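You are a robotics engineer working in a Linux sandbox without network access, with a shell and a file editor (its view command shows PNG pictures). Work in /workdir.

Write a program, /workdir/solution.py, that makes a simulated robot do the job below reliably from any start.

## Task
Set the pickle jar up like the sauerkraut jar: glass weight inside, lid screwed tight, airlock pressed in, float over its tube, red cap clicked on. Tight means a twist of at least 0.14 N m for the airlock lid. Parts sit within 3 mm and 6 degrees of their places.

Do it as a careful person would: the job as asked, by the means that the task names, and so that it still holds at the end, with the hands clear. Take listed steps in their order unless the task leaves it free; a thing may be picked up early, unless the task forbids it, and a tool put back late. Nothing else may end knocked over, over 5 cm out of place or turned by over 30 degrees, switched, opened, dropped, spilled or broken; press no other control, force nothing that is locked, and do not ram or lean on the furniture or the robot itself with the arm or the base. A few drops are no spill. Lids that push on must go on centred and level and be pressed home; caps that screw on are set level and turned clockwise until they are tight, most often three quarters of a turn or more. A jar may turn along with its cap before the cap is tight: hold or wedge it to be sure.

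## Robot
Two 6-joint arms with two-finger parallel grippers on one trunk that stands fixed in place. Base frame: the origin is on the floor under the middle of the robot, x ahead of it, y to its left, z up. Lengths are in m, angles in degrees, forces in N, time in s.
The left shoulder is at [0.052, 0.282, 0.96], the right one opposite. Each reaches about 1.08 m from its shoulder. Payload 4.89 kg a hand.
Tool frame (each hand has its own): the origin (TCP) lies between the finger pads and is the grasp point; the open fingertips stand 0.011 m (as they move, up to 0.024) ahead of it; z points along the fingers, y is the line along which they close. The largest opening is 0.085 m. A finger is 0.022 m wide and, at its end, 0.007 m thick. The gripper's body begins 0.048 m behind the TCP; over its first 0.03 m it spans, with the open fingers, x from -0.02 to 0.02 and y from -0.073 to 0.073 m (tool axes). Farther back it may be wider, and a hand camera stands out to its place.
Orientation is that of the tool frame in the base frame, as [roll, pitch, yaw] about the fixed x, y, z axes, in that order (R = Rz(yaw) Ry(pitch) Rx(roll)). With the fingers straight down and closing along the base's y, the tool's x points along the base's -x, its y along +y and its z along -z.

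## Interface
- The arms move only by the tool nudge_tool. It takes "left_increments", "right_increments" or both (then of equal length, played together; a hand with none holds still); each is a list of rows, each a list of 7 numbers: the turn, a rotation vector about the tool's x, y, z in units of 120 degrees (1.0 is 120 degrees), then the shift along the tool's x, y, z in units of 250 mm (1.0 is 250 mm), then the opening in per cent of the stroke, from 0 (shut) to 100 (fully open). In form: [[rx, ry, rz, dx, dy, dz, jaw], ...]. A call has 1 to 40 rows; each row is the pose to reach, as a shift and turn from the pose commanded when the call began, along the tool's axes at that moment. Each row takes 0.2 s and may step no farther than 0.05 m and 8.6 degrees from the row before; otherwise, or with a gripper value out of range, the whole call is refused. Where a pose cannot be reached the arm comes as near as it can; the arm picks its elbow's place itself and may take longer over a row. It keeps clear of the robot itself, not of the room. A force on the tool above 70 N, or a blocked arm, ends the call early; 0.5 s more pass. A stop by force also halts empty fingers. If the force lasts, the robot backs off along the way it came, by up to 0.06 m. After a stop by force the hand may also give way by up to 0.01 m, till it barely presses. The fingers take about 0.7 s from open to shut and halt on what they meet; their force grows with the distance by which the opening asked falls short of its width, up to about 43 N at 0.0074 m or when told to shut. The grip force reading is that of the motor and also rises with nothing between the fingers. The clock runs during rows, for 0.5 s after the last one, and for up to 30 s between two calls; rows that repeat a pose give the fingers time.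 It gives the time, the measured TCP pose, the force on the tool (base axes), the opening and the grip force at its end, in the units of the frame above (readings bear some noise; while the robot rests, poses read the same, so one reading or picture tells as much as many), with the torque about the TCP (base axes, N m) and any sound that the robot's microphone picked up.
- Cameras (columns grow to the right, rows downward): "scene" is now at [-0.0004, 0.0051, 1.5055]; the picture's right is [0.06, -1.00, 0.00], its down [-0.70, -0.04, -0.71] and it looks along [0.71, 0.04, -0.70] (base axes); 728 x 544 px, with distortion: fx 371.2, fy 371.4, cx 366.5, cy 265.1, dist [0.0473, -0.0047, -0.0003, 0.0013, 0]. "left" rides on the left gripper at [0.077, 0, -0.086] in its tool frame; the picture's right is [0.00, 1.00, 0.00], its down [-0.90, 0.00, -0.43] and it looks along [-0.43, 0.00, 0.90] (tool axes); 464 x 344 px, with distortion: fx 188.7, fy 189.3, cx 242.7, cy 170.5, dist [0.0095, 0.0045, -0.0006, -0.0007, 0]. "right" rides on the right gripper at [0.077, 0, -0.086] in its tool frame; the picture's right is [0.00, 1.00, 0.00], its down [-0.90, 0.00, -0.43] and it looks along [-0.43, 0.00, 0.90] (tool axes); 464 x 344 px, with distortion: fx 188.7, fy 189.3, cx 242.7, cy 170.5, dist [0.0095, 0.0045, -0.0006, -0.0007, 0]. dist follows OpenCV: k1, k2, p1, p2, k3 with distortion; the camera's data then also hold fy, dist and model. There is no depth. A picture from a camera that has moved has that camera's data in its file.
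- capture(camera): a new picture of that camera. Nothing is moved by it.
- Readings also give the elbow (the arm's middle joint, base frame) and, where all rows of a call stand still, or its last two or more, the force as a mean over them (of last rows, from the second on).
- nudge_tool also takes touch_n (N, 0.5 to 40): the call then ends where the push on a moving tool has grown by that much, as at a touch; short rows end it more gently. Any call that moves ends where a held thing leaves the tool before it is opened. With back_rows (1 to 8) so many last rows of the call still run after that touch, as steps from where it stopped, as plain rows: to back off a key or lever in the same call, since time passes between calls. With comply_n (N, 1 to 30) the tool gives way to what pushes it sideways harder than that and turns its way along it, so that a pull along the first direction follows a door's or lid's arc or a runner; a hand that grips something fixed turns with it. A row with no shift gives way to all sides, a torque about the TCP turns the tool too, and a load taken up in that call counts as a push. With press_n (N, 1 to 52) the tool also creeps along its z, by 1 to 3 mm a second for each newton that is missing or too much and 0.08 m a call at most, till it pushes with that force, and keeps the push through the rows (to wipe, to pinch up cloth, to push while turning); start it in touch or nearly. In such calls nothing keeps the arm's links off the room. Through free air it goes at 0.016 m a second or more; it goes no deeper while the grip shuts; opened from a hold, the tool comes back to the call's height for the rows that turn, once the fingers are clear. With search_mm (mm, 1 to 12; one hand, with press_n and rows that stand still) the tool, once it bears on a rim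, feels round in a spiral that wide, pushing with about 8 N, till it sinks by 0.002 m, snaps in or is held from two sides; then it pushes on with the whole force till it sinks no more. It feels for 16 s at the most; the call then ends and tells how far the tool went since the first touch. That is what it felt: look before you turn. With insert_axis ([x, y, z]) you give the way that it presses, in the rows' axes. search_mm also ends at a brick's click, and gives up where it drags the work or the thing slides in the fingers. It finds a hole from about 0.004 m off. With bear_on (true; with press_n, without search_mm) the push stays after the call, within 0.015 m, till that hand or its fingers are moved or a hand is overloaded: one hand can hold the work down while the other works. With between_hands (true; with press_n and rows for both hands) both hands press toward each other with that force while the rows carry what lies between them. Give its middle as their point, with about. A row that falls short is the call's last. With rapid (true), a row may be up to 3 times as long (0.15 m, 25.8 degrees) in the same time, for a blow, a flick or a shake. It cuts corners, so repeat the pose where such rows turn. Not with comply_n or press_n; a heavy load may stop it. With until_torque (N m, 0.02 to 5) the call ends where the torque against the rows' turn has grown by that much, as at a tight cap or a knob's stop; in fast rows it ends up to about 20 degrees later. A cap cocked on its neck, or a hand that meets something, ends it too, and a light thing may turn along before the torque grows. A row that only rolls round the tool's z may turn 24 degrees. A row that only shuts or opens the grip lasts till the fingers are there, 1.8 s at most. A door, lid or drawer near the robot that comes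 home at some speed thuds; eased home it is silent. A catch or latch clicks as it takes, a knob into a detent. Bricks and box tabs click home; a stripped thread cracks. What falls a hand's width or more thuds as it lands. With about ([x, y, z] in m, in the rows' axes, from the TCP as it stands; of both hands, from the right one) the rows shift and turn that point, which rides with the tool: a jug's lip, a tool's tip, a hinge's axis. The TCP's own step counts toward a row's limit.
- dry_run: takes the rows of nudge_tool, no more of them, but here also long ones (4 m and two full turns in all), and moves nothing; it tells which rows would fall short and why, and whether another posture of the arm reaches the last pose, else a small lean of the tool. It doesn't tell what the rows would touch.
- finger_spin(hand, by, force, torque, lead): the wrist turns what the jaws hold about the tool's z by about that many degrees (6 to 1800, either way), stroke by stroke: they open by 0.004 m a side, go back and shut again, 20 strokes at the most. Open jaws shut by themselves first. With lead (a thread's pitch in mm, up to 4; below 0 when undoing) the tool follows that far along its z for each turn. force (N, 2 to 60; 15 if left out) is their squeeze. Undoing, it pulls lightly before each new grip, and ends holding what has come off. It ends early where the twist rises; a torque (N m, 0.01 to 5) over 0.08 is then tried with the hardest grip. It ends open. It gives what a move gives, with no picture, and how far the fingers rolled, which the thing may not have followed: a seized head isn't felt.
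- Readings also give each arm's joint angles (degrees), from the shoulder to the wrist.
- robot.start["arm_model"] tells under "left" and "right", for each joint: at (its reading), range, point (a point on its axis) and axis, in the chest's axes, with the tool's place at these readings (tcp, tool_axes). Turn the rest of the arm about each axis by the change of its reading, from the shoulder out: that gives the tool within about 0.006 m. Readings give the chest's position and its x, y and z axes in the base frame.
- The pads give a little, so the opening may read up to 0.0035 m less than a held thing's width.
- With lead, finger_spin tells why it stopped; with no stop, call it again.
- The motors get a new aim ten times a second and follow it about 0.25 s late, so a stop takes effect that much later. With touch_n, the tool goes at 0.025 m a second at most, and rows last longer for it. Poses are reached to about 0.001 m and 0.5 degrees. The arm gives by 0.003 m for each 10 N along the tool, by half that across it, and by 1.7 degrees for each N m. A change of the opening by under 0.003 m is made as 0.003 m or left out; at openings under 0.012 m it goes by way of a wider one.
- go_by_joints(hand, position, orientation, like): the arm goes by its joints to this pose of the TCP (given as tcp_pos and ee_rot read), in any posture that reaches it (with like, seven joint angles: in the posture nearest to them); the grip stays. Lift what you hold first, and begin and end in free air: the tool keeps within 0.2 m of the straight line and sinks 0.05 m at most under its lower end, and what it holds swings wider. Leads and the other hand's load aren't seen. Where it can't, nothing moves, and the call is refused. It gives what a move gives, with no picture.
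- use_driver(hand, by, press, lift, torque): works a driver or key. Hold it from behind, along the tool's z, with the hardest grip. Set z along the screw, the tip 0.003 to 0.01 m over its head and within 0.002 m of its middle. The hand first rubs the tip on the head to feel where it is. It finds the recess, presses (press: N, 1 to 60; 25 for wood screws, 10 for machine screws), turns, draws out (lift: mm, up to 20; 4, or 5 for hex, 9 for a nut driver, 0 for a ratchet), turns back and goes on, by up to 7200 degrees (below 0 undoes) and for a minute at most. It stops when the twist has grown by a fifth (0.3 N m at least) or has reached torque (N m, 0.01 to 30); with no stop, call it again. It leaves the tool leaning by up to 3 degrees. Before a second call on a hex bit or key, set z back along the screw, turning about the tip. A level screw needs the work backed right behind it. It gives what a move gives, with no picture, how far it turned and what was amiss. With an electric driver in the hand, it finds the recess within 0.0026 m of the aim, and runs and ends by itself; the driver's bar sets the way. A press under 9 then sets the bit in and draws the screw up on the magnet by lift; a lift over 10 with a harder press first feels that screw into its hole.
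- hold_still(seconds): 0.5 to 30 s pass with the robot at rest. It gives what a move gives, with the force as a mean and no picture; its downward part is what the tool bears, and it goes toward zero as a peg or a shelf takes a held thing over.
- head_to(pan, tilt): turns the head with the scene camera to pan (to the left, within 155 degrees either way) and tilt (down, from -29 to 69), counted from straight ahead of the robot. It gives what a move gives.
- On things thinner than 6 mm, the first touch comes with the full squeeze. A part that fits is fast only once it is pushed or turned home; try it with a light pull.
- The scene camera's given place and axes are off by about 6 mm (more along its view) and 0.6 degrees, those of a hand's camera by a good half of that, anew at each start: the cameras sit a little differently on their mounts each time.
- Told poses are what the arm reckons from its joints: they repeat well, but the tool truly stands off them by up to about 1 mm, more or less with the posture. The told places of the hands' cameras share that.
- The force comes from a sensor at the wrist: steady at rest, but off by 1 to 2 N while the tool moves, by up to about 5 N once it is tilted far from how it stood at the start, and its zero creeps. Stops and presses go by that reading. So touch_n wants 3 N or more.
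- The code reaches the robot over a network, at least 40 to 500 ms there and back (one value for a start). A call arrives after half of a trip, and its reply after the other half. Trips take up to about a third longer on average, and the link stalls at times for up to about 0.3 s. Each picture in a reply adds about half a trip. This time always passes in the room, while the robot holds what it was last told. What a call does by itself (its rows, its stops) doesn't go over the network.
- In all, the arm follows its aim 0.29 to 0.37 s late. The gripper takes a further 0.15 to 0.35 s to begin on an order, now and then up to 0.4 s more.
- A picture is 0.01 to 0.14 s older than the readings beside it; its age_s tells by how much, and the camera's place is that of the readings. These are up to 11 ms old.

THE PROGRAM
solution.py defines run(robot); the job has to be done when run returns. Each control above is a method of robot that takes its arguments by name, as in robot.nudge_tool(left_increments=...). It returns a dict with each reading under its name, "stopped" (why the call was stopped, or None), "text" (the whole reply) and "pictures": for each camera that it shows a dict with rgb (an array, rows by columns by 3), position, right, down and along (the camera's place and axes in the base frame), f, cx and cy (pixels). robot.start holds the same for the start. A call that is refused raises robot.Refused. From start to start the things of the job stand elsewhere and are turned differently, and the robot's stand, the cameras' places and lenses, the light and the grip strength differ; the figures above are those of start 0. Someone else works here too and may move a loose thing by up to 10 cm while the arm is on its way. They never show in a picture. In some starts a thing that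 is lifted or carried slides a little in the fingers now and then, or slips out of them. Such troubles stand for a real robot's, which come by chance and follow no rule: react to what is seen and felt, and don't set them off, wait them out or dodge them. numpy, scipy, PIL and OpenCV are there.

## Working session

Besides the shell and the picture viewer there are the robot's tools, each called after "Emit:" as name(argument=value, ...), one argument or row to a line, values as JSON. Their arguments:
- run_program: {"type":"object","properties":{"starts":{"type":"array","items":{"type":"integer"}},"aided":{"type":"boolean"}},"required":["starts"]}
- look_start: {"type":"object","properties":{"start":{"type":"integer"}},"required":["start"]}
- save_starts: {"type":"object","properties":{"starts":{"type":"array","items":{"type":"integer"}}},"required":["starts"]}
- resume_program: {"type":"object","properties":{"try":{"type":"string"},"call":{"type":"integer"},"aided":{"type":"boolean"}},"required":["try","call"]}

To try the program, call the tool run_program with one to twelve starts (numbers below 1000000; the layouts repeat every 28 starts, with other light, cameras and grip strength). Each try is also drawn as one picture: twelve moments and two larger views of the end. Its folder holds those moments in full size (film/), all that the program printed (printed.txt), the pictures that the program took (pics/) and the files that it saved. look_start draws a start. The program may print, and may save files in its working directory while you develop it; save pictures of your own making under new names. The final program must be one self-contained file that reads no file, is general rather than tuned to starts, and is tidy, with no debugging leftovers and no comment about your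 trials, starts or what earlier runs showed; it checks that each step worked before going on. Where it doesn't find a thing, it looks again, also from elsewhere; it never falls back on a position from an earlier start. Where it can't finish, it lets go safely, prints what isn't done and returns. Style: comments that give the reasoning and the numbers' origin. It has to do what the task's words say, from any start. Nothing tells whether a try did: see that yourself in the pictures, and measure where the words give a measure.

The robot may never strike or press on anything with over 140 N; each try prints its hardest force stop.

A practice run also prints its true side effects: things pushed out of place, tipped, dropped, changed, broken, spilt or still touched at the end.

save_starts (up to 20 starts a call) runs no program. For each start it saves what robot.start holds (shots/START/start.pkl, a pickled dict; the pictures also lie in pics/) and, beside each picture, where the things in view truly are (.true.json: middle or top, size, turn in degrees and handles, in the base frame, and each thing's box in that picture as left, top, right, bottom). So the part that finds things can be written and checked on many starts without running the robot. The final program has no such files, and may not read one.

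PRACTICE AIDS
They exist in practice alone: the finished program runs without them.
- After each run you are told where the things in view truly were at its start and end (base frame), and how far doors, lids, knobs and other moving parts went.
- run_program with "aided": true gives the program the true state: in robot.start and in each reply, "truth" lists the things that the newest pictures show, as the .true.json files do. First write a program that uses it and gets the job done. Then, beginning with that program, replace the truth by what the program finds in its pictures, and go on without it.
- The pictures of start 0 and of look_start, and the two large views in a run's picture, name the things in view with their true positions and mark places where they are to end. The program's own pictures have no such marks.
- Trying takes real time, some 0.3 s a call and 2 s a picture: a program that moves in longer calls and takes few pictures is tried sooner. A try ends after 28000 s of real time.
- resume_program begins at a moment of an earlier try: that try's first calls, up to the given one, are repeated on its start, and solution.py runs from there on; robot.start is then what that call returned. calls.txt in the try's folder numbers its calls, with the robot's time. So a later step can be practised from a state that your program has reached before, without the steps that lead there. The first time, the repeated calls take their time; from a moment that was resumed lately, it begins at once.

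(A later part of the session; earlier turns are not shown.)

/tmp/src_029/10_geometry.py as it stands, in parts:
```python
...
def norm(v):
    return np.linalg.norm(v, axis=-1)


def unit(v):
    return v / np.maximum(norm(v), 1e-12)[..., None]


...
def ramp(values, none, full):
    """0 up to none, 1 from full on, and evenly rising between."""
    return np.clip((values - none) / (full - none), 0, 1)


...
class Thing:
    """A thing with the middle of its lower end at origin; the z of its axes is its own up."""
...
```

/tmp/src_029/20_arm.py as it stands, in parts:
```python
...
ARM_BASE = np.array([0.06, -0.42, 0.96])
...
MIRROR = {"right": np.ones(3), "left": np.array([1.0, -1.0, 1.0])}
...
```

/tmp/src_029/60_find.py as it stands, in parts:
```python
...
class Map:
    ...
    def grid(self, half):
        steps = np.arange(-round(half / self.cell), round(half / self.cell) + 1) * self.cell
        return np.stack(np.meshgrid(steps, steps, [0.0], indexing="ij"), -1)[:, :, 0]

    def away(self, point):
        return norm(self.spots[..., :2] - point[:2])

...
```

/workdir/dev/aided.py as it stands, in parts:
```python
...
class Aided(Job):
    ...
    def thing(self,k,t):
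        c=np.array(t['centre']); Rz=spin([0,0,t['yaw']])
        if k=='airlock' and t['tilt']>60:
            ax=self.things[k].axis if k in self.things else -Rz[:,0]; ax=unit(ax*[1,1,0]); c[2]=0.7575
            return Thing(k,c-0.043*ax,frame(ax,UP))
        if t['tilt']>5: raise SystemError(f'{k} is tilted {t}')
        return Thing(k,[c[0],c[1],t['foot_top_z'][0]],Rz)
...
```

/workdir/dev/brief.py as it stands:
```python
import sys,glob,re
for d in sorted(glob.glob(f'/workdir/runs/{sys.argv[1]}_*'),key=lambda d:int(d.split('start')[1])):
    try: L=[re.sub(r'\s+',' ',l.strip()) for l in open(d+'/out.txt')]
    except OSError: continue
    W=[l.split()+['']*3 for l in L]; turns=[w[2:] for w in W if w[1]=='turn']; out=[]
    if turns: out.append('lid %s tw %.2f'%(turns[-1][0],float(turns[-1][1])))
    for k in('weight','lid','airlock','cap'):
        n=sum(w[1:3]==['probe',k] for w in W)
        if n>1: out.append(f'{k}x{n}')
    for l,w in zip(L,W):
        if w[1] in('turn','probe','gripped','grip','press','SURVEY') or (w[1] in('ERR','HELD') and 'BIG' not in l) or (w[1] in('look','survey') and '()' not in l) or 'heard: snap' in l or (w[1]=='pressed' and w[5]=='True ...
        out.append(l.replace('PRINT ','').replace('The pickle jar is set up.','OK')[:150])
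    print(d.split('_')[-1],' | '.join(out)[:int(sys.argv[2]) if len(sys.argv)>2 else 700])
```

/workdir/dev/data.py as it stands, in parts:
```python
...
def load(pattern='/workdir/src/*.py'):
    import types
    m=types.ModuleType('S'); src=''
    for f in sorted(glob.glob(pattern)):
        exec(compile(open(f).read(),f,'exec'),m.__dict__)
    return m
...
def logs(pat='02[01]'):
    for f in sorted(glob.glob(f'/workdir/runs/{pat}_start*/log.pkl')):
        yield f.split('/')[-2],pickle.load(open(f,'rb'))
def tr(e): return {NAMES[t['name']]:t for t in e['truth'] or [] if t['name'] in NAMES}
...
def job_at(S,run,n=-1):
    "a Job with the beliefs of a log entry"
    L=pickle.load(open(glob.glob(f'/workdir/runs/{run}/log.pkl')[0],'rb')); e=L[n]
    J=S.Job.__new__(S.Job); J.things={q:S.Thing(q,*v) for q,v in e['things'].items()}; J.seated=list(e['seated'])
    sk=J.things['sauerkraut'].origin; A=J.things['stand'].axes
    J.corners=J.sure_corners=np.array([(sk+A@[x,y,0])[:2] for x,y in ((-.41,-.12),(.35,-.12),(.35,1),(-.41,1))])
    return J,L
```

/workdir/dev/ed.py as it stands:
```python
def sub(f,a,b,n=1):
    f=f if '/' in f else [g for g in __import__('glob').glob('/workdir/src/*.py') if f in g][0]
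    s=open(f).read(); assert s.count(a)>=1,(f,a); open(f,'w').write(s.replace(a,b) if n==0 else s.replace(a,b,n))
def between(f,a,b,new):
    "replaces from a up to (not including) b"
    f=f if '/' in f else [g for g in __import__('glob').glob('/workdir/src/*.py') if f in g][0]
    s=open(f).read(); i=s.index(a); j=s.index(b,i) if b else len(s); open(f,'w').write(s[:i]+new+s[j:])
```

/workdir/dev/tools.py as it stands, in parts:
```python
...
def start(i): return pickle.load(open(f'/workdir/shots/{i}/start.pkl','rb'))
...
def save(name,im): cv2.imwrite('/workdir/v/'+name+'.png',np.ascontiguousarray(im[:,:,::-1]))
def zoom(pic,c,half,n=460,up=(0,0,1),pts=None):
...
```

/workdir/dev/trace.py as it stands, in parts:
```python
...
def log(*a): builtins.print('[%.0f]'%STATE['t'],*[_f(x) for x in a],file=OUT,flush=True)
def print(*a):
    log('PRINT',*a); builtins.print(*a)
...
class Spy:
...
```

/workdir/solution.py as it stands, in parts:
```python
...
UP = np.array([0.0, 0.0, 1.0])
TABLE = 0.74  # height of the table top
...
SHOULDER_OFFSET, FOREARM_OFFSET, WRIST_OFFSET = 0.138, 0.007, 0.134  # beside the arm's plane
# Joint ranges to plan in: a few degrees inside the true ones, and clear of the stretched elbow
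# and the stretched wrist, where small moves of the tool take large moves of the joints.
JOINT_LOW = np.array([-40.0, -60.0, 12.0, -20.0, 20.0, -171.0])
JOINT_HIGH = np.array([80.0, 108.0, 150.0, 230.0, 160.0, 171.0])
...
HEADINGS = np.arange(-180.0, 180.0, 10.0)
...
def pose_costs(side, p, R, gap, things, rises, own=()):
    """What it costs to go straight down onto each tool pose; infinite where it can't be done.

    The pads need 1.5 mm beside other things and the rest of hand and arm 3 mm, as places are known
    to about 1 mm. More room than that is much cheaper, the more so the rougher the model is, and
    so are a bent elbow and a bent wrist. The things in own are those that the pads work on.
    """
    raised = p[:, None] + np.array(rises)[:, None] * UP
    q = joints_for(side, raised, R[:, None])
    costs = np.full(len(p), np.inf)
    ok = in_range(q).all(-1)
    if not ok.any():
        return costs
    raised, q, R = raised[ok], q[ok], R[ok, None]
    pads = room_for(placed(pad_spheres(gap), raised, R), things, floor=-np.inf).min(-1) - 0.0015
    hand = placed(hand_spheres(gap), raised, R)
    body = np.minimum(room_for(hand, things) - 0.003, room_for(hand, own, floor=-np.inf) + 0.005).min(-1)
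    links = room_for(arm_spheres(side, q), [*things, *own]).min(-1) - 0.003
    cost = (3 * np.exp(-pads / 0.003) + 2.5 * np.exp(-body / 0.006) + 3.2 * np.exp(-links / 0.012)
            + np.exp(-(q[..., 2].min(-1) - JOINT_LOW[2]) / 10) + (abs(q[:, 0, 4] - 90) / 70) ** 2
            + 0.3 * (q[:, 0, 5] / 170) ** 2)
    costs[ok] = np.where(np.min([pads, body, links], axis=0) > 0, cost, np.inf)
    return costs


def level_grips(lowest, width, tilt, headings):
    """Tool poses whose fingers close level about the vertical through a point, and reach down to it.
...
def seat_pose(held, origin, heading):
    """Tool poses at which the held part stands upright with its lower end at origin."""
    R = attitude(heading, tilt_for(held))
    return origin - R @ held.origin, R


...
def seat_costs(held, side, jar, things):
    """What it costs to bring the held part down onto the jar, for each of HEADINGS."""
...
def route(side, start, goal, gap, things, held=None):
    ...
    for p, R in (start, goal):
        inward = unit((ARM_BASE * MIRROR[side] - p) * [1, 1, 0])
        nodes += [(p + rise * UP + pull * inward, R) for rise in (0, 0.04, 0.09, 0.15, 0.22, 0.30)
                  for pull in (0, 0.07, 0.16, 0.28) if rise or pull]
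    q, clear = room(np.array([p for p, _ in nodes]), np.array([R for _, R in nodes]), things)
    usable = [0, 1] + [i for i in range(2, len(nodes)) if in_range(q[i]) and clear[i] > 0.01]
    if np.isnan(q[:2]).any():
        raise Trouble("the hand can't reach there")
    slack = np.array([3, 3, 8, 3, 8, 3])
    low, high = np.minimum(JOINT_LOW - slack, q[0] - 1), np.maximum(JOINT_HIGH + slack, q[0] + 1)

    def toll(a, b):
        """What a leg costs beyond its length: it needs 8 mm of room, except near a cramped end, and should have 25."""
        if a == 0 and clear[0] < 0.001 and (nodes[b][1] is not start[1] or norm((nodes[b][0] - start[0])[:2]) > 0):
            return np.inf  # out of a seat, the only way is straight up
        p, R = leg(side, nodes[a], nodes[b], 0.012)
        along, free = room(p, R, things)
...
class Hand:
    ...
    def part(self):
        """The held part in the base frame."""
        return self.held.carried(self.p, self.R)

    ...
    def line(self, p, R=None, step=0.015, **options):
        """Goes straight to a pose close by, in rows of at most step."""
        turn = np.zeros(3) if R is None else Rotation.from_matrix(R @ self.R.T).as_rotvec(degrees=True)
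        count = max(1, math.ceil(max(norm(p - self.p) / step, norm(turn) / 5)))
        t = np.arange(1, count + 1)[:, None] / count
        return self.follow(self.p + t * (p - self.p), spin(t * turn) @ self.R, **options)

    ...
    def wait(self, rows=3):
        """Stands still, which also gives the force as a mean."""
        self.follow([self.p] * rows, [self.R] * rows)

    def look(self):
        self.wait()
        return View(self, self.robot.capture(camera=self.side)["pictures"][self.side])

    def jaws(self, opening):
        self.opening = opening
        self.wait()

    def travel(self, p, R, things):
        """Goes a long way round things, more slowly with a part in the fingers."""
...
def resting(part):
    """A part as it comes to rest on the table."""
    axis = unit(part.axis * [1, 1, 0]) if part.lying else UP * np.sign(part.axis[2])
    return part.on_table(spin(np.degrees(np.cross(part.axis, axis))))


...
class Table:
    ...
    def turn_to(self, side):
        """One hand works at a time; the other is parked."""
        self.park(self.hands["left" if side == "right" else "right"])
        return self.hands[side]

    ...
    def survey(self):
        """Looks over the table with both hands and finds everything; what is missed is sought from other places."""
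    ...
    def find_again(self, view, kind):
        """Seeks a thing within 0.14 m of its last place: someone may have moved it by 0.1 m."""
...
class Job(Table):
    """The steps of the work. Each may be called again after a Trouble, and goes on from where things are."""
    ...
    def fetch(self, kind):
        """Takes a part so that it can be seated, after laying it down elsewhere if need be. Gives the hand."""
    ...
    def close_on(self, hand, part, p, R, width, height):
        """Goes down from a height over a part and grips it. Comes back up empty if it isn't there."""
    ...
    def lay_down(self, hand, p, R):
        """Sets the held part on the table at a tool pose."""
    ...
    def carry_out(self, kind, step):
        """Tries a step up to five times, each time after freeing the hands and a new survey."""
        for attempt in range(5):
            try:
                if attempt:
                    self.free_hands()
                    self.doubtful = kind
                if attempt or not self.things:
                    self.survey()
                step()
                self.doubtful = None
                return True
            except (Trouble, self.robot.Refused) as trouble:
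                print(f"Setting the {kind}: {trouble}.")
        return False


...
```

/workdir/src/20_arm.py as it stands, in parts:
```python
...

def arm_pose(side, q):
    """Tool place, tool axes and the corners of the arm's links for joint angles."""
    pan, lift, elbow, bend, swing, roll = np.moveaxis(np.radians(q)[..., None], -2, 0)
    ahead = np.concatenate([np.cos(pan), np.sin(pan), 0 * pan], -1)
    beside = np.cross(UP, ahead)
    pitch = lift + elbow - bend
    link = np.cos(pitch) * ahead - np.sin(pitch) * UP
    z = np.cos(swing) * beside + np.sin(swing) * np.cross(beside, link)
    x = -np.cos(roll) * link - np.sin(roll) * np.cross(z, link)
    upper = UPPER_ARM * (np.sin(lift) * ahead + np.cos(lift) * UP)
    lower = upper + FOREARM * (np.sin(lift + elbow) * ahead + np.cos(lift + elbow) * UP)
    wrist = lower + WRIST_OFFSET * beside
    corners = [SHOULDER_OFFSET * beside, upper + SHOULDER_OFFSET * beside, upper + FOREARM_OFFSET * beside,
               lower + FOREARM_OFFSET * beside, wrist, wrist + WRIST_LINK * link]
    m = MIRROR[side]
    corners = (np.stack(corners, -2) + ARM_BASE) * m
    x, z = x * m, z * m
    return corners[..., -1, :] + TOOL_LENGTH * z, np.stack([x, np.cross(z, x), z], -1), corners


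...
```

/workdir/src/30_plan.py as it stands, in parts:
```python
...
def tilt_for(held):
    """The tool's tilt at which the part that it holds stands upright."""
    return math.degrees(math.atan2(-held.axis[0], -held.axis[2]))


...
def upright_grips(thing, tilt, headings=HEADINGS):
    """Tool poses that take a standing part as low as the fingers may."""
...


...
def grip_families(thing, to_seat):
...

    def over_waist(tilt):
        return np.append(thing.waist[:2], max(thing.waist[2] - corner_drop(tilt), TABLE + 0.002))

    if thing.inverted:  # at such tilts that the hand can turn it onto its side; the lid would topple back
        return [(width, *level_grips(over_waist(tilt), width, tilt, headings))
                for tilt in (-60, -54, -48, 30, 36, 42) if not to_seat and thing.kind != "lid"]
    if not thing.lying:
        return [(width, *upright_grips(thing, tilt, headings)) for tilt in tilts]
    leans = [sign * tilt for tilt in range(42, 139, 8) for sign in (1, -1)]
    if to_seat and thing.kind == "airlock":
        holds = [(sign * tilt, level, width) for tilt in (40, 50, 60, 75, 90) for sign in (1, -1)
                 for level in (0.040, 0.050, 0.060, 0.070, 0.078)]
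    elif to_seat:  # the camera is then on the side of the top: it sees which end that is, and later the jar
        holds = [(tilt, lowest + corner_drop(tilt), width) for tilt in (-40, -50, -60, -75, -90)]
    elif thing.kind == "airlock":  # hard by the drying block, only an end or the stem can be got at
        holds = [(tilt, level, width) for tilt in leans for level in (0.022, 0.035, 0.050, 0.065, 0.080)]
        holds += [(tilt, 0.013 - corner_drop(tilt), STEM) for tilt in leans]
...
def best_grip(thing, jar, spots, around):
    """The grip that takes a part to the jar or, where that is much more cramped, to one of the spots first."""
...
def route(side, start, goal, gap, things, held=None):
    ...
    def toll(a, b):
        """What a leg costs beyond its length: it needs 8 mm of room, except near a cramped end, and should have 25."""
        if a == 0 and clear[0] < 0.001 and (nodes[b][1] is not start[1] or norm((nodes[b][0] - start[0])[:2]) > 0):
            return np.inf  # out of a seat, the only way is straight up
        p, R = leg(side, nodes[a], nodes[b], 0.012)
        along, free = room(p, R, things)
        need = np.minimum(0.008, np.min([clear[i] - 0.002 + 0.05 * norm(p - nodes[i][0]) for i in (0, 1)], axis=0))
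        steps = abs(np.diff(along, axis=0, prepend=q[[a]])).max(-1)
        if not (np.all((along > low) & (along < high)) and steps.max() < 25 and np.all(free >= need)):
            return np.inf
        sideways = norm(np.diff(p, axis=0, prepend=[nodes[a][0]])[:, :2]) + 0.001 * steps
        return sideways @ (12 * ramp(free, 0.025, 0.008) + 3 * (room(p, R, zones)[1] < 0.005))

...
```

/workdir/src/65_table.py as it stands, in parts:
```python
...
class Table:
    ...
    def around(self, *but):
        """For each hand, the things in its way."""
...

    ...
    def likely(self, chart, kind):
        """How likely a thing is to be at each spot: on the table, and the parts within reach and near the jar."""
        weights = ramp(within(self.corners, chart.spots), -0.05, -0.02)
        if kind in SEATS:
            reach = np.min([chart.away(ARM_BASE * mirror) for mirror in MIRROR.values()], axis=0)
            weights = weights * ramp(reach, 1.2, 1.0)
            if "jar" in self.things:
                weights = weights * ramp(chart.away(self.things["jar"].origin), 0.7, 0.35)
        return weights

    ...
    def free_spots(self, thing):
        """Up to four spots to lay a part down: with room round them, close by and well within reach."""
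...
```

```bash
cd /workdir; python3 - <<'E'
import sys; sys.path.insert(0,'dev')
from ed import *
sub('plan','''        if a == 0 and clear[0] < 0.001 and (nodes[b][1] is not start[1] or norm((nodes[b][0] - start[0])[:2]) > 0):
            return np.inf  # out of a seat, the only way is straight up
''','''        if a == 0 and clear[0] < 0.001:  # out of a seat or a tight spot, the only way is straight up
            return 0.0 if nodes[b][1] is start[1] and norm((nodes[b][0] - start[0])[:2]) == 0 else np.inf
''')
sub('plan','''        return [(width, *upright_grips(thing, tilt, headings)) for tilt in tilts]
''','''        poses = [upright_grips(thing, tilt, headings) for tilt in tilts]
        if not to_seat and reach_to(thing.origin) > 1.04:  # at full stretch, the pads' leading edges have to do
            poses += [(p - (0.010 + width / 8) * unit(R[..., 2] * [1, 1, 0]), R) for p, R in (poses[0], poses[1], poses[-1])]
        return [(width, p, R) for p, R in poses]
''')
sub('arm','''def arm_pose(side, q):''','''def reach_to(points):
    """The level distance from points to the base of the nearer arm; about 1.06 m is the most."""
    return np.min([norm((points - ARM_BASE * mirror)[..., :2]) for mirror in MIRROR.values()], axis=0)


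def arm_pose(side, q):''')
sub('table','''            reach = np.min([chart.away(ARM_BASE * mirror) for mirror in MIRROR.values()], axis=0)
            weights = weights * ramp(reach, 1.2, 1.0)
''','''            weights = weights * ramp(reach_to(chart.spots), 1.25, 1.05)
''')
E
cat > /tmp/a.py <<'E'
import sys; sys.path.insert(0,'/workdir/dev')
from data import *
from why import margins
S=load(); J,L=job_at(S,'032_start106'); part=J.things['lid']
try:
    g=S.best_grip(part,J.things['jar'],J.free_spots(part),J.around('lid')); print(g.side,g.p,g.R[:,2],g.cost,g.stopover[0])
except S.Trouble as e: print(e)
E
python3 /tmp/a.py; python3 dev/why.py 032_start106 lid | tail -12 | head -5; cat dev/t_fallen.py | cut -c1-250
```

```text
there is no way to get at the lid
-0.0074 left 0.074 [ 0.6288 -0.2289 -0.7431] [ 46.  15.  -6.  89.  61. 161.] 23.0 16.9 28.2 4.6
-0.0082 left 0.074 [ 0.6432 -0.1844 -0.7431] [ 47.  15.  -6.  89.  64. 164.] 21.1 16.9 28.2 3.8
-0.0155 left 0.074 [ 0.6113 -0.2722 -0.7431] [ 46.  14.  -8.  91.  58. 157.] 25.2 16.9 28.2 -3.5
-0.0181 left 0.074 [ 0.7143 -0.3798 -0.5878] [44. 17.  6. 69. 51.  6.] 27.9 23.0 28.5 -6.1
-0.0190 left 0.074 [ 0.7391 -0.3291 -0.5878] [45. 18.  8. 67. 55.  3.] 25.4 23.0 28.5 -7.0
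import sys,time; sys.path.insert(0,'/workdir/dev')
from data import *
from multiprocessing import Pool
S=load(); MODE=sys.argv[1]
def one(i):
    W=world(S,i); rng=np.random.default_rng(i); out=[]; J=S.Job.__new__(S.Job)
    sk=W['sauerkraut'].origin; A=W['stand'].axes
    J.corners=J.sure_corners=np.array([(sk+A@[x,y,0])[:2] for x,y in ((-.41,-.12),(.35,-.12),(.35,1),(-.41,1))])
    order=list(S.SEATS)
    for k in order:
        J.things={q:t for q,t in W.items() if q not in order[:order.index(k)+1]}; J.seated=[]
        for q in order[:order.index(k)]: J.seat(q)
        n=0
        while n<(3 if k in('float','airlock') and MODE=='fall' else 2):
            if MODE=='fall':
                spot=W[k].middle+rng.random()*(W['jar'].origin-W[k].middle)+np.r_[rng.normal(size=2)*0.05,0]
                th=list(S.poses_on_table(k))[-1][0].moved(spot,rng.random()*360 if k in('float','airlock') else 0)
            else:
                a=rng.random()*6.283; spot=W[k].middle+rng.uniform(.05,.1)*np.array([np.cos(a),np.sin(a),0]); th=W[k].moved(spot)
            if S.room_for(th.spheres(),J.things.values(),-9)<(0.001 if MODE=='fall' else 0.015) or S.within(J.corners,spot)<0.03: continue
            n+=1; J.things[k]=th; t0=time.process_time()
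            try: g=S.best_grip(th,J.things['jar'],J.free_spots(th),J.around(k)); r='move' if g.stopover else 'dear' if g.cost>S.DEAR else 'direct'
            except S.Trouble: r='NONE'
            d={q:round(float(S.room_for(th.spheres(),[t],-9)),3) for q,t in J.things.items() if q!=k}; near=min(d,key=d.get)
            out.append((i,k,r,near,d[near],time.process_time()-t0,{q:(t.origin,t.axes) for q,t in J.things.items()})); del J.things[k]
    return out
if __name__=='__main__':
    R=sum(Pool(2).map(one,range(28)),[]); pickle.dump(R,open(f'/tmp/F_{MODE}.pkl','wb'))
    for k in S.SEATS:
        print(k,{r:sum(x[1:3]==(k,r) for x in R) for r in('direct','move','dear','NONE')},'cpu %.1f'%max(x[5] for x in R if x[1]==k),[(x[0],x[3],x[4],x[6][k][0][:2].round(2).tolist()) for x in R if x[1:3]==(k,'NONE')])
```

```bash
cd /workdir; python3 - <<'E'
import sys; sys.path.insert(0,'dev')
from ed import *
sub('arm','JOINT_LOW = np.array([-40.0, -60.0, 12.0, -20.0, 20.0, -171.0])','JOINT_LOW = np.array([-40.0, -60.0, 5.0, -20.0, 20.0, -171.0])')
sub('arm','''# Joint ranges to plan in: a few degrees inside the true ones, and clear of the stretched elbow
# and the stretched wrist, where small moves of the tool take large moves of the joints.''','''# Joint ranges to plan in: a few degrees or more inside the true ones, and clear of the stretched
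# wrist, where small moves of the tool take large moves of the joints.''')
sub('plan','np.exp(-(q[..., 2].min(-1) - JOINT_LOW[2]) / 10)','3.3 * np.exp(-q[..., 2].min(-1) / 10)')
sub('plan','slack = np.array([3, 3, 8, 3, 8, 3])','slack = np.array([3, 3, 1, 3, 8, 3])')
sub('job','up to five times','up to eight times')
sub('job','for attempt in range(5):','for attempt in range(8):')
E
python3 /tmp/a.py
cat > dev/resume.py <<'E'

# ---- development only: start from a resumed moment with some parts already seated
_sinit=Spy.__init__
def _resumed(s,r):
    _sinit(s,r); s.start.update(r.hold_still(seconds=0.5)); s.start['pictures']={c:r.capture(camera=c)['pictures'][c] for c in MIRROR}
Spy.__init__=_resumed
_new2=Job.__init__
def _seeded(self,robot):
    _new2(self,robot); self.seated=list(SEATED)
Job.__init__=_seeded
E
cat src/*.py dev/trace.py dev/resume.py > solution.py; echo "SEATED=['weight']" >> solution.py; tail -3 runs/032_start106/calls.txt; export OMP_NUM_THREADS=1; sed -i 's/out=\[\]; J=S.Job/out=[]; J=S.Job/' dev/t_fallen.py; time python3 dev/t_fallen.py moved
```

```text
left [1.0783 0.1324 0.7616] [ 0.6288 -0.2289 -0.7431] 4.991881323028043 [0.7577 0.412  0.7616]
177 481.6 s nudge_tool
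178 482.0 s capture
179 509.0 s nudge_tool
weight {'direct': 52, 'move': 2, 'dear': 1, 'NONE': 1} cpu 0.6 [(1, 'stand', 0.019, [1.06, 0.18])]
lid {'direct': 54, 'move': 1, 'dear': 1, 'NONE': 0} cpu 0.7 []
airlock {'direct': 48, 'move': 8, 'dear': 0, 'NONE': 0} cpu 9.3 []
float {'direct': 56, 'move': 0, 'dear': 0, 'NONE': 0} cpu 0.6 []
cap {'direct': 56, 'move': 0, 'dear': 0, 'NONE': 0} cpu 0.5 []
real	1m34.390s
user	2m39.300s
sys	0m0.171s
```

Emit:
resume_program(
  try="032_start106",
  call=179,
  aided=true,
)

```text
start 106: the program ran to its end; ended at 1050 s after 263 calls; force stops 0; side effects: none; picture: runs/033_start106/film.png
truly, at the start (base frame, m): pickle jar middle [0.796, 0.106, 0.803], turned -93.0 degrees; glass weight middle [0.841, 0.198, 0.754], turned -170.0 degrees; airlock float middle [0.82, 0.276, 0.763], turned 152.0 degrees; airlock lid middle [1.026, 0.149, 0.757], turned -2.0 degrees; airlock middle [0.707, -0.004, 0.757], turned -153.0 degrees; airlock cap middle [0.976, 0.012, 0.746], turned 141.0 degrees
truly, at the end (base frame, m): pickle jar middle [0.796, 0.103, 0.803], turned -112.0 degrees; airlock float middle [0.796, 0.103, 0.913], turned 143.0 degrees; airlock lid middle [0.796, 0.103, 0.869], turned -135.0 degrees; airlock middle [0.796, 0.103, 0.911], turned -146.0 degrees; airlock cap middle [0.796, 0.103, 0.951], turned 156.0 degrees
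The pickle jar is set up.
```

```bash
cd /workdir; python3 dev/brief.py 033 1300; cat > /tmp/a.py <<'E'
import sys; sys.path.insert(0,'/workdir/dev')
from data import *
ims=[]
for run in ('032_start102','032_start107'):
    L=pickle.load(open(f'/workdir/runs/{run}/log.pkl','rb'))
    c=[tr(e)['jar']['centre'] for e in L if 'jar' in tr(e)][-1]; print([ (t['centre'],t['tilt']) for e in L[-3:] for k,t in tr(e).items() if k=='weight'])
    for e in L[-6:][1::2]: ims.append(zoom(e['pic'],np.array(c)+[0,0,.05],.07,n=360))
save('a',grid(ims,3))
E
python3 /tmp/a.py
```

```text
start106 lid 470 tw 0.24 | airlockx4 | [626] LAID | [933] HELD float (2.3 -0.2 -1.8) tilt 1 0.4395 BIG | [1050] OK | [1050] END cpu 43
[([0.905, 0.274, 0.88], 0), ([0.905, 0.274, 0.88], 0), ([0.905, 0.274, 0.88], 0)]
[([0.887, 0.106, 0.85], 136), ([0.887, 0.106, 0.85], 136), ([0.887, 0.106, 0.85], 136)]
```

View /workdir/v/a.png

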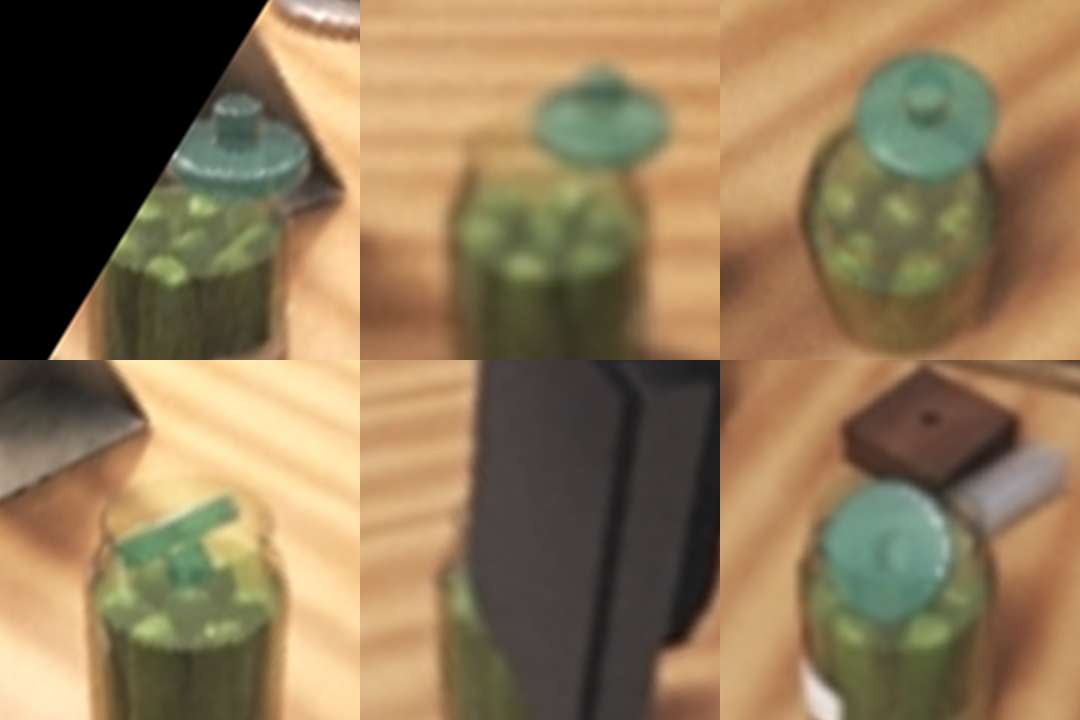

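```bash
cd /workdir; cat > dev/t_end.py <<'E'
import sys; sys.path.insert(0,'/workdir/dev')
from data import *
for kind,base,z in (('float','airlock',.913),('weight','jar',.848)):
    print(kind); F=[]
    for name,L in logs(sys.argv[1]):
        seq=[]
        for e in L:
            T=tr(e)
            if kind in T and ('jar' in T) and abs(T[kind]['centre'][2]-z)<.002:
                d=(np.array(T[kind]['centre'])-T['jar']['centre'])[:2]*1e3; seq.append((int(round(d[0])),int(round(d[1])),T[kind]['tilt']))
        if seq:
            F.append(np.hypot(*seq[-1][:2])); u=[s for i,s in enumerate(seq) if i==0 or s!=seq[i-1]]
            if F[-1]>1.9: print('  ',name,u)
    print(np.sort(F).round(1))
print([t for e in L for t in e['truth'] if 'float' in t['name']][-1])
E
python3 dev/t_end.py '0[23][25679]'
```

```text
float
   026_start62 [(2, -1, 0)]
   026_start63 [(0, 2, 0)]
   026_start64 [(-1, 2, 0)]
   027_start71 [(0, -2, 0)]
   027_start79 [(-2, -1, 0)]
   027_start80 [(3, -1, 0)]
   029_start92 [(0, 3, 0)]
   029_start95 [(-2, 0, 0)]
   029_start97 [(-2, -2, 0)]
   029_start98 [(1, 2, 0)]
   029_start99 [(-2, -1, 0)]
   032_start105 [(3, 0, 0)]
   032_start109 [(2, 2, 0)]
[0.  0.  0.  1.  1.  1.  1.  1.  1.  1.  1.  1.  1.  1.  1.4 1.4 1.4 1.4 1.4 1.4 1.4 2.  2.  2.  2.2 2.2 2.2 2.2 2.2 2.8 2.8 3.  3.  3.2]
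weight
   026_start61 [(0, 1, 0), (1, 0, 0), (2, -1, 0)]
   026_start66 [(0, 0, 0), (2, 0, 0), (1, 1, 0), (1, 0, 0), (2, 1, 0)]
   026_start67 [(1, -1, 0), (1, 0, 0), (3, 0, 0), (2, -4, 0), (1, -3, 0), (2, -3, 0)]
   027_start71 [(0, -1, 0), (0, 0, 0), (-2, 0, 0), (-1, 1, 0), (-2, 1, 0)]
   027_start76 [(1, 0, 0), (2, 1, 0), (3, 0, 0)]
   029_start88 [(1, 1, 0), (2, 0, 0), (1, -1, 0), (2, 1, 0)]
[0.  0.  0.  0.  0.  0.  0.  0.  0.  0.  0.  0.  0.  0.  0.  0.  1.  1.  1.  1.  1.  1.  1.  1.  1.  1.  1.  1.  1.  1.  1.  1.  1.  1.4 1.4 1.4 1.4 1.4 1.4 1.4 1.4 2.2 2.2 2.2 2.2 3.  3.6]
{'name': 'airlock float', 'centre': [0.905, 0.093, 0.913], 'size': [0.023, 0.023, 0.047], 'yaw': 115.0, 'tilt': 0, 'foot_top_z': [0.89, 0.937]}
```

```bash
cd /workdir; cat > dev/t_drop.py <<'E'
import sys; sys.path.insert(0,'/workdir/dev')
from data import *
S=load(); R=[]
for name,L in logs(sys.argv[1]):
    for a,b in zip(L,L[1:]):
        if a['held'] and a['held'][0]=='float' and not b['held']:
            A,B=tr(a),tr(b)
            if not('float' in A and 'float' in B and 'jar' in A and abs(B['float']['centre'][2]-.913)<.002): continue
            p,Rt,_=a['poses'][a['cam']]; y=Rt[:,1]; x=np.cross(y,S.UP); M=np.array([x,y]); jb=B.get('jar',A['jar'])
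            d0=M@(np.array(A['float']['centre'])-A['jar']['centre'])*1e3; d1=M@(np.array(B['float']['centre'])-jb['centre'])*1e3
            print(name,'z %.3f'%A['float']['centre'][2],'tool tilt %3.0f'%S.tilt_for(S.Thing(*a['held'])),'tilt',A['float']['tilt'],'before',d0.round(1),'after',d1.round(1),'%.1f'%np.linalg.norm(d1)); R.append([*d0,*d1,*(d1-d0)])
R=np.array(R); print(R.mean(0),R.std(0))
E
python3 dev/t_drop.py '0[23][235679]'
```

```text
Traceback (most recent call last):
  File "/workdir/dev/t_drop.py", line 6, in <module>
    if a['held'] and a['held'][0]=='float' and not b['held']:
       ~^^^^^^^^
KeyError: 'held'
```

```bash
cd /workdir; python3 dev/t_drop.py '0[23][235679]' 2>&1 | tail -1 >/dev/null; sed -i "s/if a\['held'\] and/if a.get('held') and/" dev/t_drop.py; python3 dev/t_drop.py '0[23][235679]'
```

```text
025_start65 z 0.999 tool tilt -12 tilt 0 before [-1.   0.7] after [-1.   0.8] 1.3
026_start57 z 0.999 tool tilt  12 tilt 1 before [-0.9  0. ] after [-0.9  0.2] 1.0
026_start58 z 0.999 tool tilt  24 tilt 0 before [-0.4  1.7] after [-0.2  0.8] 0.8
026_start59 z 0.999 tool tilt  36 tilt 4 before [-1.7  0.4] after [-0.9  0.2] 0.9
026_start62 z 0.998 tool tilt  24 tilt 0 before [1.  0.6] after [ 2.  -0.7] 2.1
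026_start63 z 0.999 tool tilt  24 tilt 0 before [-0.9 -0.7] after [-0.7  1.7] 1.8
026_start64 z 0.998 tool tilt  12 tilt 0 before [ 0.  -0.3] after [-1.3  1.6] 2.1
026_start66 z 0.999 tool tilt  12 tilt 0 before [1.  0.8] after [ 0.2 -0.6] 0.6
026_start68 z 0.999 tool tilt  12 tilt 1 before [ 0.3 -1.6] after [ 0.  -0.4] 0.4
026_start69 z 0.999 tool tilt   0 tilt 0 before [ 0.2 -0.6] after [-1.  0.] 1.0
027_start71 z 0.947 tool tilt  60 tilt 2 before [-1.9 -1.9] after [-1.  -2.2] 2.4
027_start79 z 0.949 tool tilt  60 tilt 4 before [-4.1  0.9] after [-2.2  0.1] 2.2
027_start80 z 0.948 tool tilt  50 tilt 2 before [0.9 0.3] after [3.1 0.5] 3.1
027_start81 z 0.947 tool tilt  13 tilt 1 before [0. 1.] after [1. 1.] 1.4
029_start88 z 0.948 tool tilt  12 tilt 0 before [-0.9  0.8] after [-0.4  1.6] 1.6
029_start89 z 0.947 tool tilt  12 tilt 0 before [0.  1.5] after [-0.3  2.1] 2.1
029_start90 z 0.948 tool tilt  23 tilt 0 before [0.  0.2] after [0.  0.2] 0.2
029_start91 z 0.947 tool tilt  11 tilt 0 before [0. 0.] after [0.6 1.3] 1.4
029_start92 z 0.947 tool tilt  12 tilt 0 before [-0.2  1.5] after [-0.5  3.3] 3.4
029_start93 z 0.948 tool tilt -12 tilt 1 before [-1. -0.] after [-1.  1.] 1.4
029_start94 z 0.948 tool tilt  12 tilt 0 before [-1.2  0.8] after [-1.2  0.8] 1.4
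029_start95 z 0.948 tool tilt  -0 tilt 1 before [-0.9 -1. ] after [-1.7 -1.4] 2.2
029_start96 z 0.950 tool tilt  12 tilt 1 before [ 0. -0.] after [-0.9 -0.3] 1.0
029_start97 z 0.948 tool tilt  -0 tilt 1 before [-2.  -0.9] after [-1.6 -2.7] 3.2
029_start98 z 0.948 tool tilt  24 tilt 0 before [-0.3  1.4] after [0.3 2.6] 2.6
029_start99 z 0.948 tool tilt  -0 tilt 1 before [-2.  -1.1] after [-1.8 -1.9] 2.6
032_start100 z 0.947 tool tilt  24 tilt 0 before [-0.2  0.8] after [ 0.2 -1.2] 1.2
032_start101 z 0.947 tool tilt  24 tilt 0 before [ 1.  -1.9] after [ 1.  -0.7] 1.2
032_start104 z 0.948 tool tilt  13 tilt 0 before [0.  0.2] after [0.  0.2] 0.2
032_start105 z 0.948 tool tilt -60 tilt 2 before [-1.  0.] after [-3.   0.4] 3.0
032_start108 z 0.948 tool tilt -50 tilt 1 before [-1.4 -0.5] after [-1.4 -0.4] 1.5
032_start109 z 0.949 tool tilt  12 tilt 0 before [1. 1.] after [2.  2.8] 3.4
032_start110 z 0.948 tool tilt  24 tilt 0 before [0.  0.7] after [0.5 1.4] 1.5
032_start111 z 0.948 tool tilt  24 tilt 0 before [0. 0.] after [0.8 1.2] 1.4
033_start106 z 0.951 tool tilt  12 tilt 1 before [-1.  -0.2] after [ 0. -0.] 0.0
[-0.4988  0.1343 -0.3273  0.377   0.1715  0.2427] [1.0429 0.9187 1.2231 1.3394 0.8425 1.0365]
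```

```bash
cd /workdir; cat > dev/e11.py <<'E'

# ---- experiment: how far the float strays when it is let go 35 mm over the table
def run(robot):
    robot=Spy(robot); job=Job(robot); job.survey(); hand=job.fetch('float'); p0,R0=hand.source; side=hand.side
    home=job.free_spots(hand.part)[0]; p0=p0+np.append((home-hand.part.origin)[:2],0)
    job.lay_down(hand,p0,R0); yaw=math.degrees(math.atan2(-R0[0,1],R0[1,1]))
    V=[(.035,.008,12),(.035,.003,12),(.035,.05,12),(.026,.008,12),(.035,.008,0),(.003,.008,12)]
    for n in range(54):
        drop,wider,tilt=V[n%len(V)]
        f=job.things['float']; p,R=upright_grips(f,tilt,yaw); hand.opening=.039; hand.travel(p+.04*UP,R,job.around()[side])
        job.find_again(hand.look(),'float'); f=job.things['float']
        if f.lying: log('TOPPLED'); break
        p,R=upright_grips(f,tilt,yaw)
        if not job.close_on(hand,f,p,R,.023,.04): log('MISSED'); break
        hand.line(p+drop*UP+np.append((home-f.origin)[:2],0),R); hand.wait(); a=hand.part.middle; pa=hand.p.copy()
        robot.capture(camera=side); ta=np.array(STATE['T']['float']['centre'])
        job.things['float']=resting(hand.part); hand.held=None; hand.jaws(hand.width+wider); pb=hand.p.copy()
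        hand.opening=.039; hand.line(p+.04*UP+np.append((home-f.origin)[:2],0),R); job.find_again(hand.look(),'float'); tb=np.array(STATE['T']['float']['centre'])
        M=np.array([np.cross(R[:,1],UP),R[:,1]])
        log('RES',n%len(V),*(M@(job.things['float'].middle-a)*1e3),*(M@(tb-ta)*1e3),*(M@(pb-pa)*1e3))
E
cat src/*.py dev/trace.py dev/e11.py > solution.py; python3 -c "import solution"
```

```text
(no output)
```

Emit:
run_program(
  starts=[92],
  aided=true,
)

```text
start 92: the program ran to its end; ended at 122 s after 66 calls; force stops 0; side effects: none; picture: runs/034_start92/film.png
truly, at the start (base frame, m): pickle jar middle [0.811, 0.17, 0.803], turned -172.0 degrees; glass weight middle [0.897, 0.273, 0.754], turned -180.0 degrees; airlock float middle [0.734, 0.196, 0.763], turned -57.0 degrees; airlock lid middle [0.757, 0.285, 0.757], turned -152.0 degrees; airlock middle [0.611, 0.122, 0.757], turned -166.0 degrees; airlock cap middle [0.711, 0.091, 0.746], turned 178.0 degrees
truly, at the end (base frame, m): pickle jar middle [0.868, 0.157, 0.803], turned -175.0 degrees; glass weight middle [0.897, 0.273, 0.754], turned -180.0 degrees; airlock float middle [0.666, 0.41, 0.751], turned -36.0 degrees; airlock lid middle [0.757, 0.285, 0.757], turned -152.0 degrees; airlock middle [0.611, 0.122, 0.757], turned -166.0 degrees; airlock cap middle [0.711, 0.091, 0.746], turned 178.0 degrees; chew tower leaflet middle [0.881, 0.63, 0.873], turned 90.0 degrees; drying block middle [0.79, 0.05, 0.754], turned -90.0 degrees
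```

```bash
cd /workdir; cat > dev/t_res.py <<'E'
import sys,glob,numpy as np
np.set_printoptions(precision=2,suppress=True,linewidth=200)
L=[l for f in glob.glob(f'/workdir/runs/{sys.argv[1]}_*/out.txt') for l in open(f)]
print([l for l in L if 'TOPPLED' in l or 'MISSED' in l or 'PRINT' in l])
D=np.array([[float(x) for x in l.split()[2:]] for l in L if ' RES ' in l])
for v in np.unique(D[:,0]):
    d=D[D[:,0]==v][:,1:]; print(int(v),len(d),'mean',d.mean(0),'sd',d.std(0),'y',d[:,1].round(1))
E
python3 dev/t_res.py 034
```

```text
['[122] TOPPLED\n']
0 1 mean [10.51 21.4  10.25 22.16 -0.1  -0.02] sd [0. 0. 0. 0. 0. 0.] y [21.4]
```

```bash
cd /workdir; cat > dev/e11.py <<'E'

# ---- experiment: how far the float strays when it is let go over the table
def run(robot):
    robot=Spy(robot); job=Job(robot); job.survey(); hand=job.fetch('float'); p0,R0=hand.source; side=hand.side
    home=job.free_spots(hand.part)[0]; p0=p0+np.append((home-hand.part.origin)[:2],0)
    job.lay_down(hand,p0,R0); yaw=math.degrees(math.atan2(-R0[0,1],R0[1,1]))
    V=[(.012,.008,12,.034),(.012,.003,12,.034),(.012,.05,12,.034),(.012,.008,0,.034),(.012,.008,0,.042),(.003,.008,12,.034),(.024,.008,0,.042),(.024,.008,12,.034)]
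    for n in range(64):
      try:
        drop,wider,tilt,low=V[n%len(V)]
        if job.things['float'].lying or job.things['float'].inverted:
            job.survey(); h=job.fetch('float'); c=seat_costs(h.held,h.side,Thing('jar',np.append(home[:2],TABLE-0.17)),job.around()[h.side])
            job.lay_down(h,*seat_pose(h.held,np.append(home[:2],TABLE),HEADINGS[np.argmin(c)])); job.turn_to(side)
        f=job.things['float']; p,R=level_grips(f.origin+low*UP,.023,tilt,yaw); hand.opening=.039; hand.travel(p+.04*UP,R,job.around()[side])
        job.find_again(hand.look(),'float'); f=job.things['float']; p,R=level_grips(f.origin+low*UP,.023,tilt,yaw)
        if not job.close_on(hand,f,p,R,.023,.04): log('MISSED'); continue
        hand.line(p+drop*UP+np.append((home-f.origin)[:2],0),R); hand.wait(); a=hand.part.middle; pa=hand.p.copy()
        robot.capture(camera=side); ta=np.array(STATE['T']['float']['centre'])
        job.things['float']=resting(hand.part); hand.held=None; hand.jaws(hand.width+wider); pb=hand.p.copy()
        hand.opening=.039; hand.line(p+.04*UP+np.append((home-f.origin)[:2],0),R); job.find_again(hand.look(),'float'); tb=np.array(STATE['T']['float']['centre'])
        M=np.array([np.cross(R[:,1],UP),R[:,1]])
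        log('RES',n%len(V),*(M@(job.things['float'].middle-a)*1e3),*(M@(tb-ta)*1e3),*(M@(pb-pa)*1e3))
      except Trouble as t: log('PRINT',t); break
E
cat src/*.py dev/trace.py dev/e11.py > solution.py; python3 -c "import solution"; sed -i "s/print(int(v).*/print(int(v),'x',d[:,0].round(1),'y',d[:,1].round(1),'hand',abs(d[:,4:]).max())/" dev/t_res.py
```

```text
(no output)
```

Emit:
run_program(
  starts=[92],
  aided=true,
)

```text
start 92: the program ran to its end; ended at 3418 s after 2020 calls; force stops 0; side effects: none; picture: runs/035_start92/film.png
truly, at the start (base frame, m): pickle jar middle [0.811, 0.17, 0.803], turned -172.0 degrees; glass weight middle [0.897, 0.273, 0.754], turned -180.0 degrees; airlock float middle [0.734, 0.196, 0.763], turned -57.0 degrees; airlock lid middle [0.757, 0.285, 0.757], turned -152.0 degrees; airlock middle [0.611, 0.122, 0.757], turned -166.0 degrees; airlock cap middle [0.711, 0.091, 0.746], turned 178.0 degrees
truly, at the end (base frame, m): pickle jar middle [0.811, 0.17, 0.803], turned -172.0 degrees; glass weight middle [0.897, 0.273, 0.754], turned -180.0 degrees; airlock float middle [0.651, 0.39, 0.763], turned 66.0 degrees; airlock lid middle [0.757, 0.285, 0.757], turned -152.0 degrees; airlock middle [0.611, 0.122, 0.757], turned -166.0 degrees; airlock cap middle [0.711, 0.091, 0.746], turned 178.0 degrees; chew tower leaflet middle [0.881, 0.63, 0.873], turned 90.0 degrees; drying block middle [0.79, 0.05, 0.754], turned -90.0 degrees
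```

```bash
cd /workdir; python3 dev/t_res.py 035
```

```text
['[1056] MISSED\n']
0 x [-0.2  0.5  0.9  0.4  0.2  0.3 -0.  -0.2] y [ 0.6  0.6 -0.3  0.1 -0.1 -0.1  0.3 -0.1] hand 0.09845
1 x [20.6 -0.5  1.2 -0.2  0.2  1.3 23.1  0.1] y [ 7.2 -0.9 -0.   0.1 -0.2  0.7 -3.4 -0.2] hand 0.1969
2 x [-0.2  0.1 -0.3 11.5 -0.1  9.3 22.   2. ] y [  0.2  -0.2  -0.1 -16.3   0.   42.7  -0.2  -0.9] hand 0.09845
3 x [  0.2   1.5 -27.4   0.2   0.6 -23.4  -0.1   0.1] y [ 0.4 -0.2  6.8 -0.3  0.4  5.4 -0.2 -0.2] hand 0.2954
4 x [ -0.  -22.9   0.2   0.2   0.4  -0.3   0.2   0.1] y [ 0.2 -4.   0.4 -0.1  0.2 -0.1  0.1 -0. ] hand 0.0
5 x [ 0.1  0.6  1.2 -0.1 -0.3  0.3 -0.   0.3] y [-0.4  0.   0.3 -1.   0.1  0.1 -0.3 -0.2] hand 0.09845
6 x [ -3.3  -3.8 -14.8 -22.5  -0.6  -0.   -0.2  -0.2] y [-30.8 -20.   17.4 -21.6   0.6  24.7  -0.1   0.4] hand 0.8159
7 x [39.   0.5  0.1 -0.1 -0.2 -0.3  0.3] y [  1.7  -0.1   0.1  -0.1  -0.3 -17.6   0.1] hand 0.09845
```

```bash
cd /workdir; ls runs | tail -5; wc -l src/*.py | tail -1; grep -n "def put_float" -A22 src/70_job.py; grep -n "capture" runs/029_start92/calls.txt | tail -8; grep "float\|look jar" runs/029_start92/out.txt | tail -14 | cut -c1-120
```

```text
032_start110
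032_start111
033_start106
034_start92
035_start92
 1752 total
261:    def put_float(self):
262-        if "float" not in self.seated:
263-            hand = self.fetch("float")
264-            pose = self.bring(hand)
265-            hand.settle(*pose(RIMS["float"] + 0.003))
266-            if hand.lower(*pose(FLOAT_DROP)):
267-                if hand.part.origin[2] - TABLE < RIMS["float"] - 0.01:  # its closed end has met the tube
268-                    self.lay_down(hand, *hand.source)
269-                    self.things["float"] = end_for_end(self.things["float"])
270-                raise Trouble("the float does not pass over the tube")
271-            # Nothing is felt when all is well, so only a look can show that the jar has been moved.
272-            last = self.things["jar"].origin
273-            if self.find_again(hand.look(), "jar") and norm(self.things["jar"].origin - last) > 0.01:
274-                raise Trouble("the jar is no longer under the float")
275-            self.seat("float")
276-            hand.let_go(0.04)
277-            self.confirm(hand, "float")
278-
279-    def put_cap(self):
280-        self.click_in("cap", 14, 0.0)  # the pads slide on the cap from about 28 N
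281-
282-    def carry_out(self, kind, step):
283-        """Tries a step up to eight times, each time after freeing the hands and a new survey."""
151:151 273.8 s capture
174:174 304.4 s capture
188:188 326.2 s capture
199:199 339.3 s capture
203:203 343.7 s capture
208:208 352.3 s capture
220:220 373.7 s capture
241:241 398.0 s capture
[214] look jar (0.4195 0.4712)
[274] look jar (0.5253 0.5526)
[304] look float (0.5881 0.7084)
[304]   ERR float (-0.3 0.4) 
[316] gripped float left tilt 12 w 0.023
[326] grip float 0.7822 0.785 (-0.1133 -0.5617 0.1389 0.1654)
[326] look jar (0.5236 0.4138)
[326]   HELD float (0.2 0.1 -0.1) tilt 0 0.3117 
[339] grip float 0.8182 0.8187 (-0.03875 0.5074 0.08243 -0.009693)
[339] look jar (0.5359 0.4132)
[339]   HELD float (0.5 0.2 0.2) tilt 0 0.2737 
[344] look jar (0.3901 0.4005)
[374] look jar (0.3734 0.3947)
[398] look jar (0.3467 0.4253)
```

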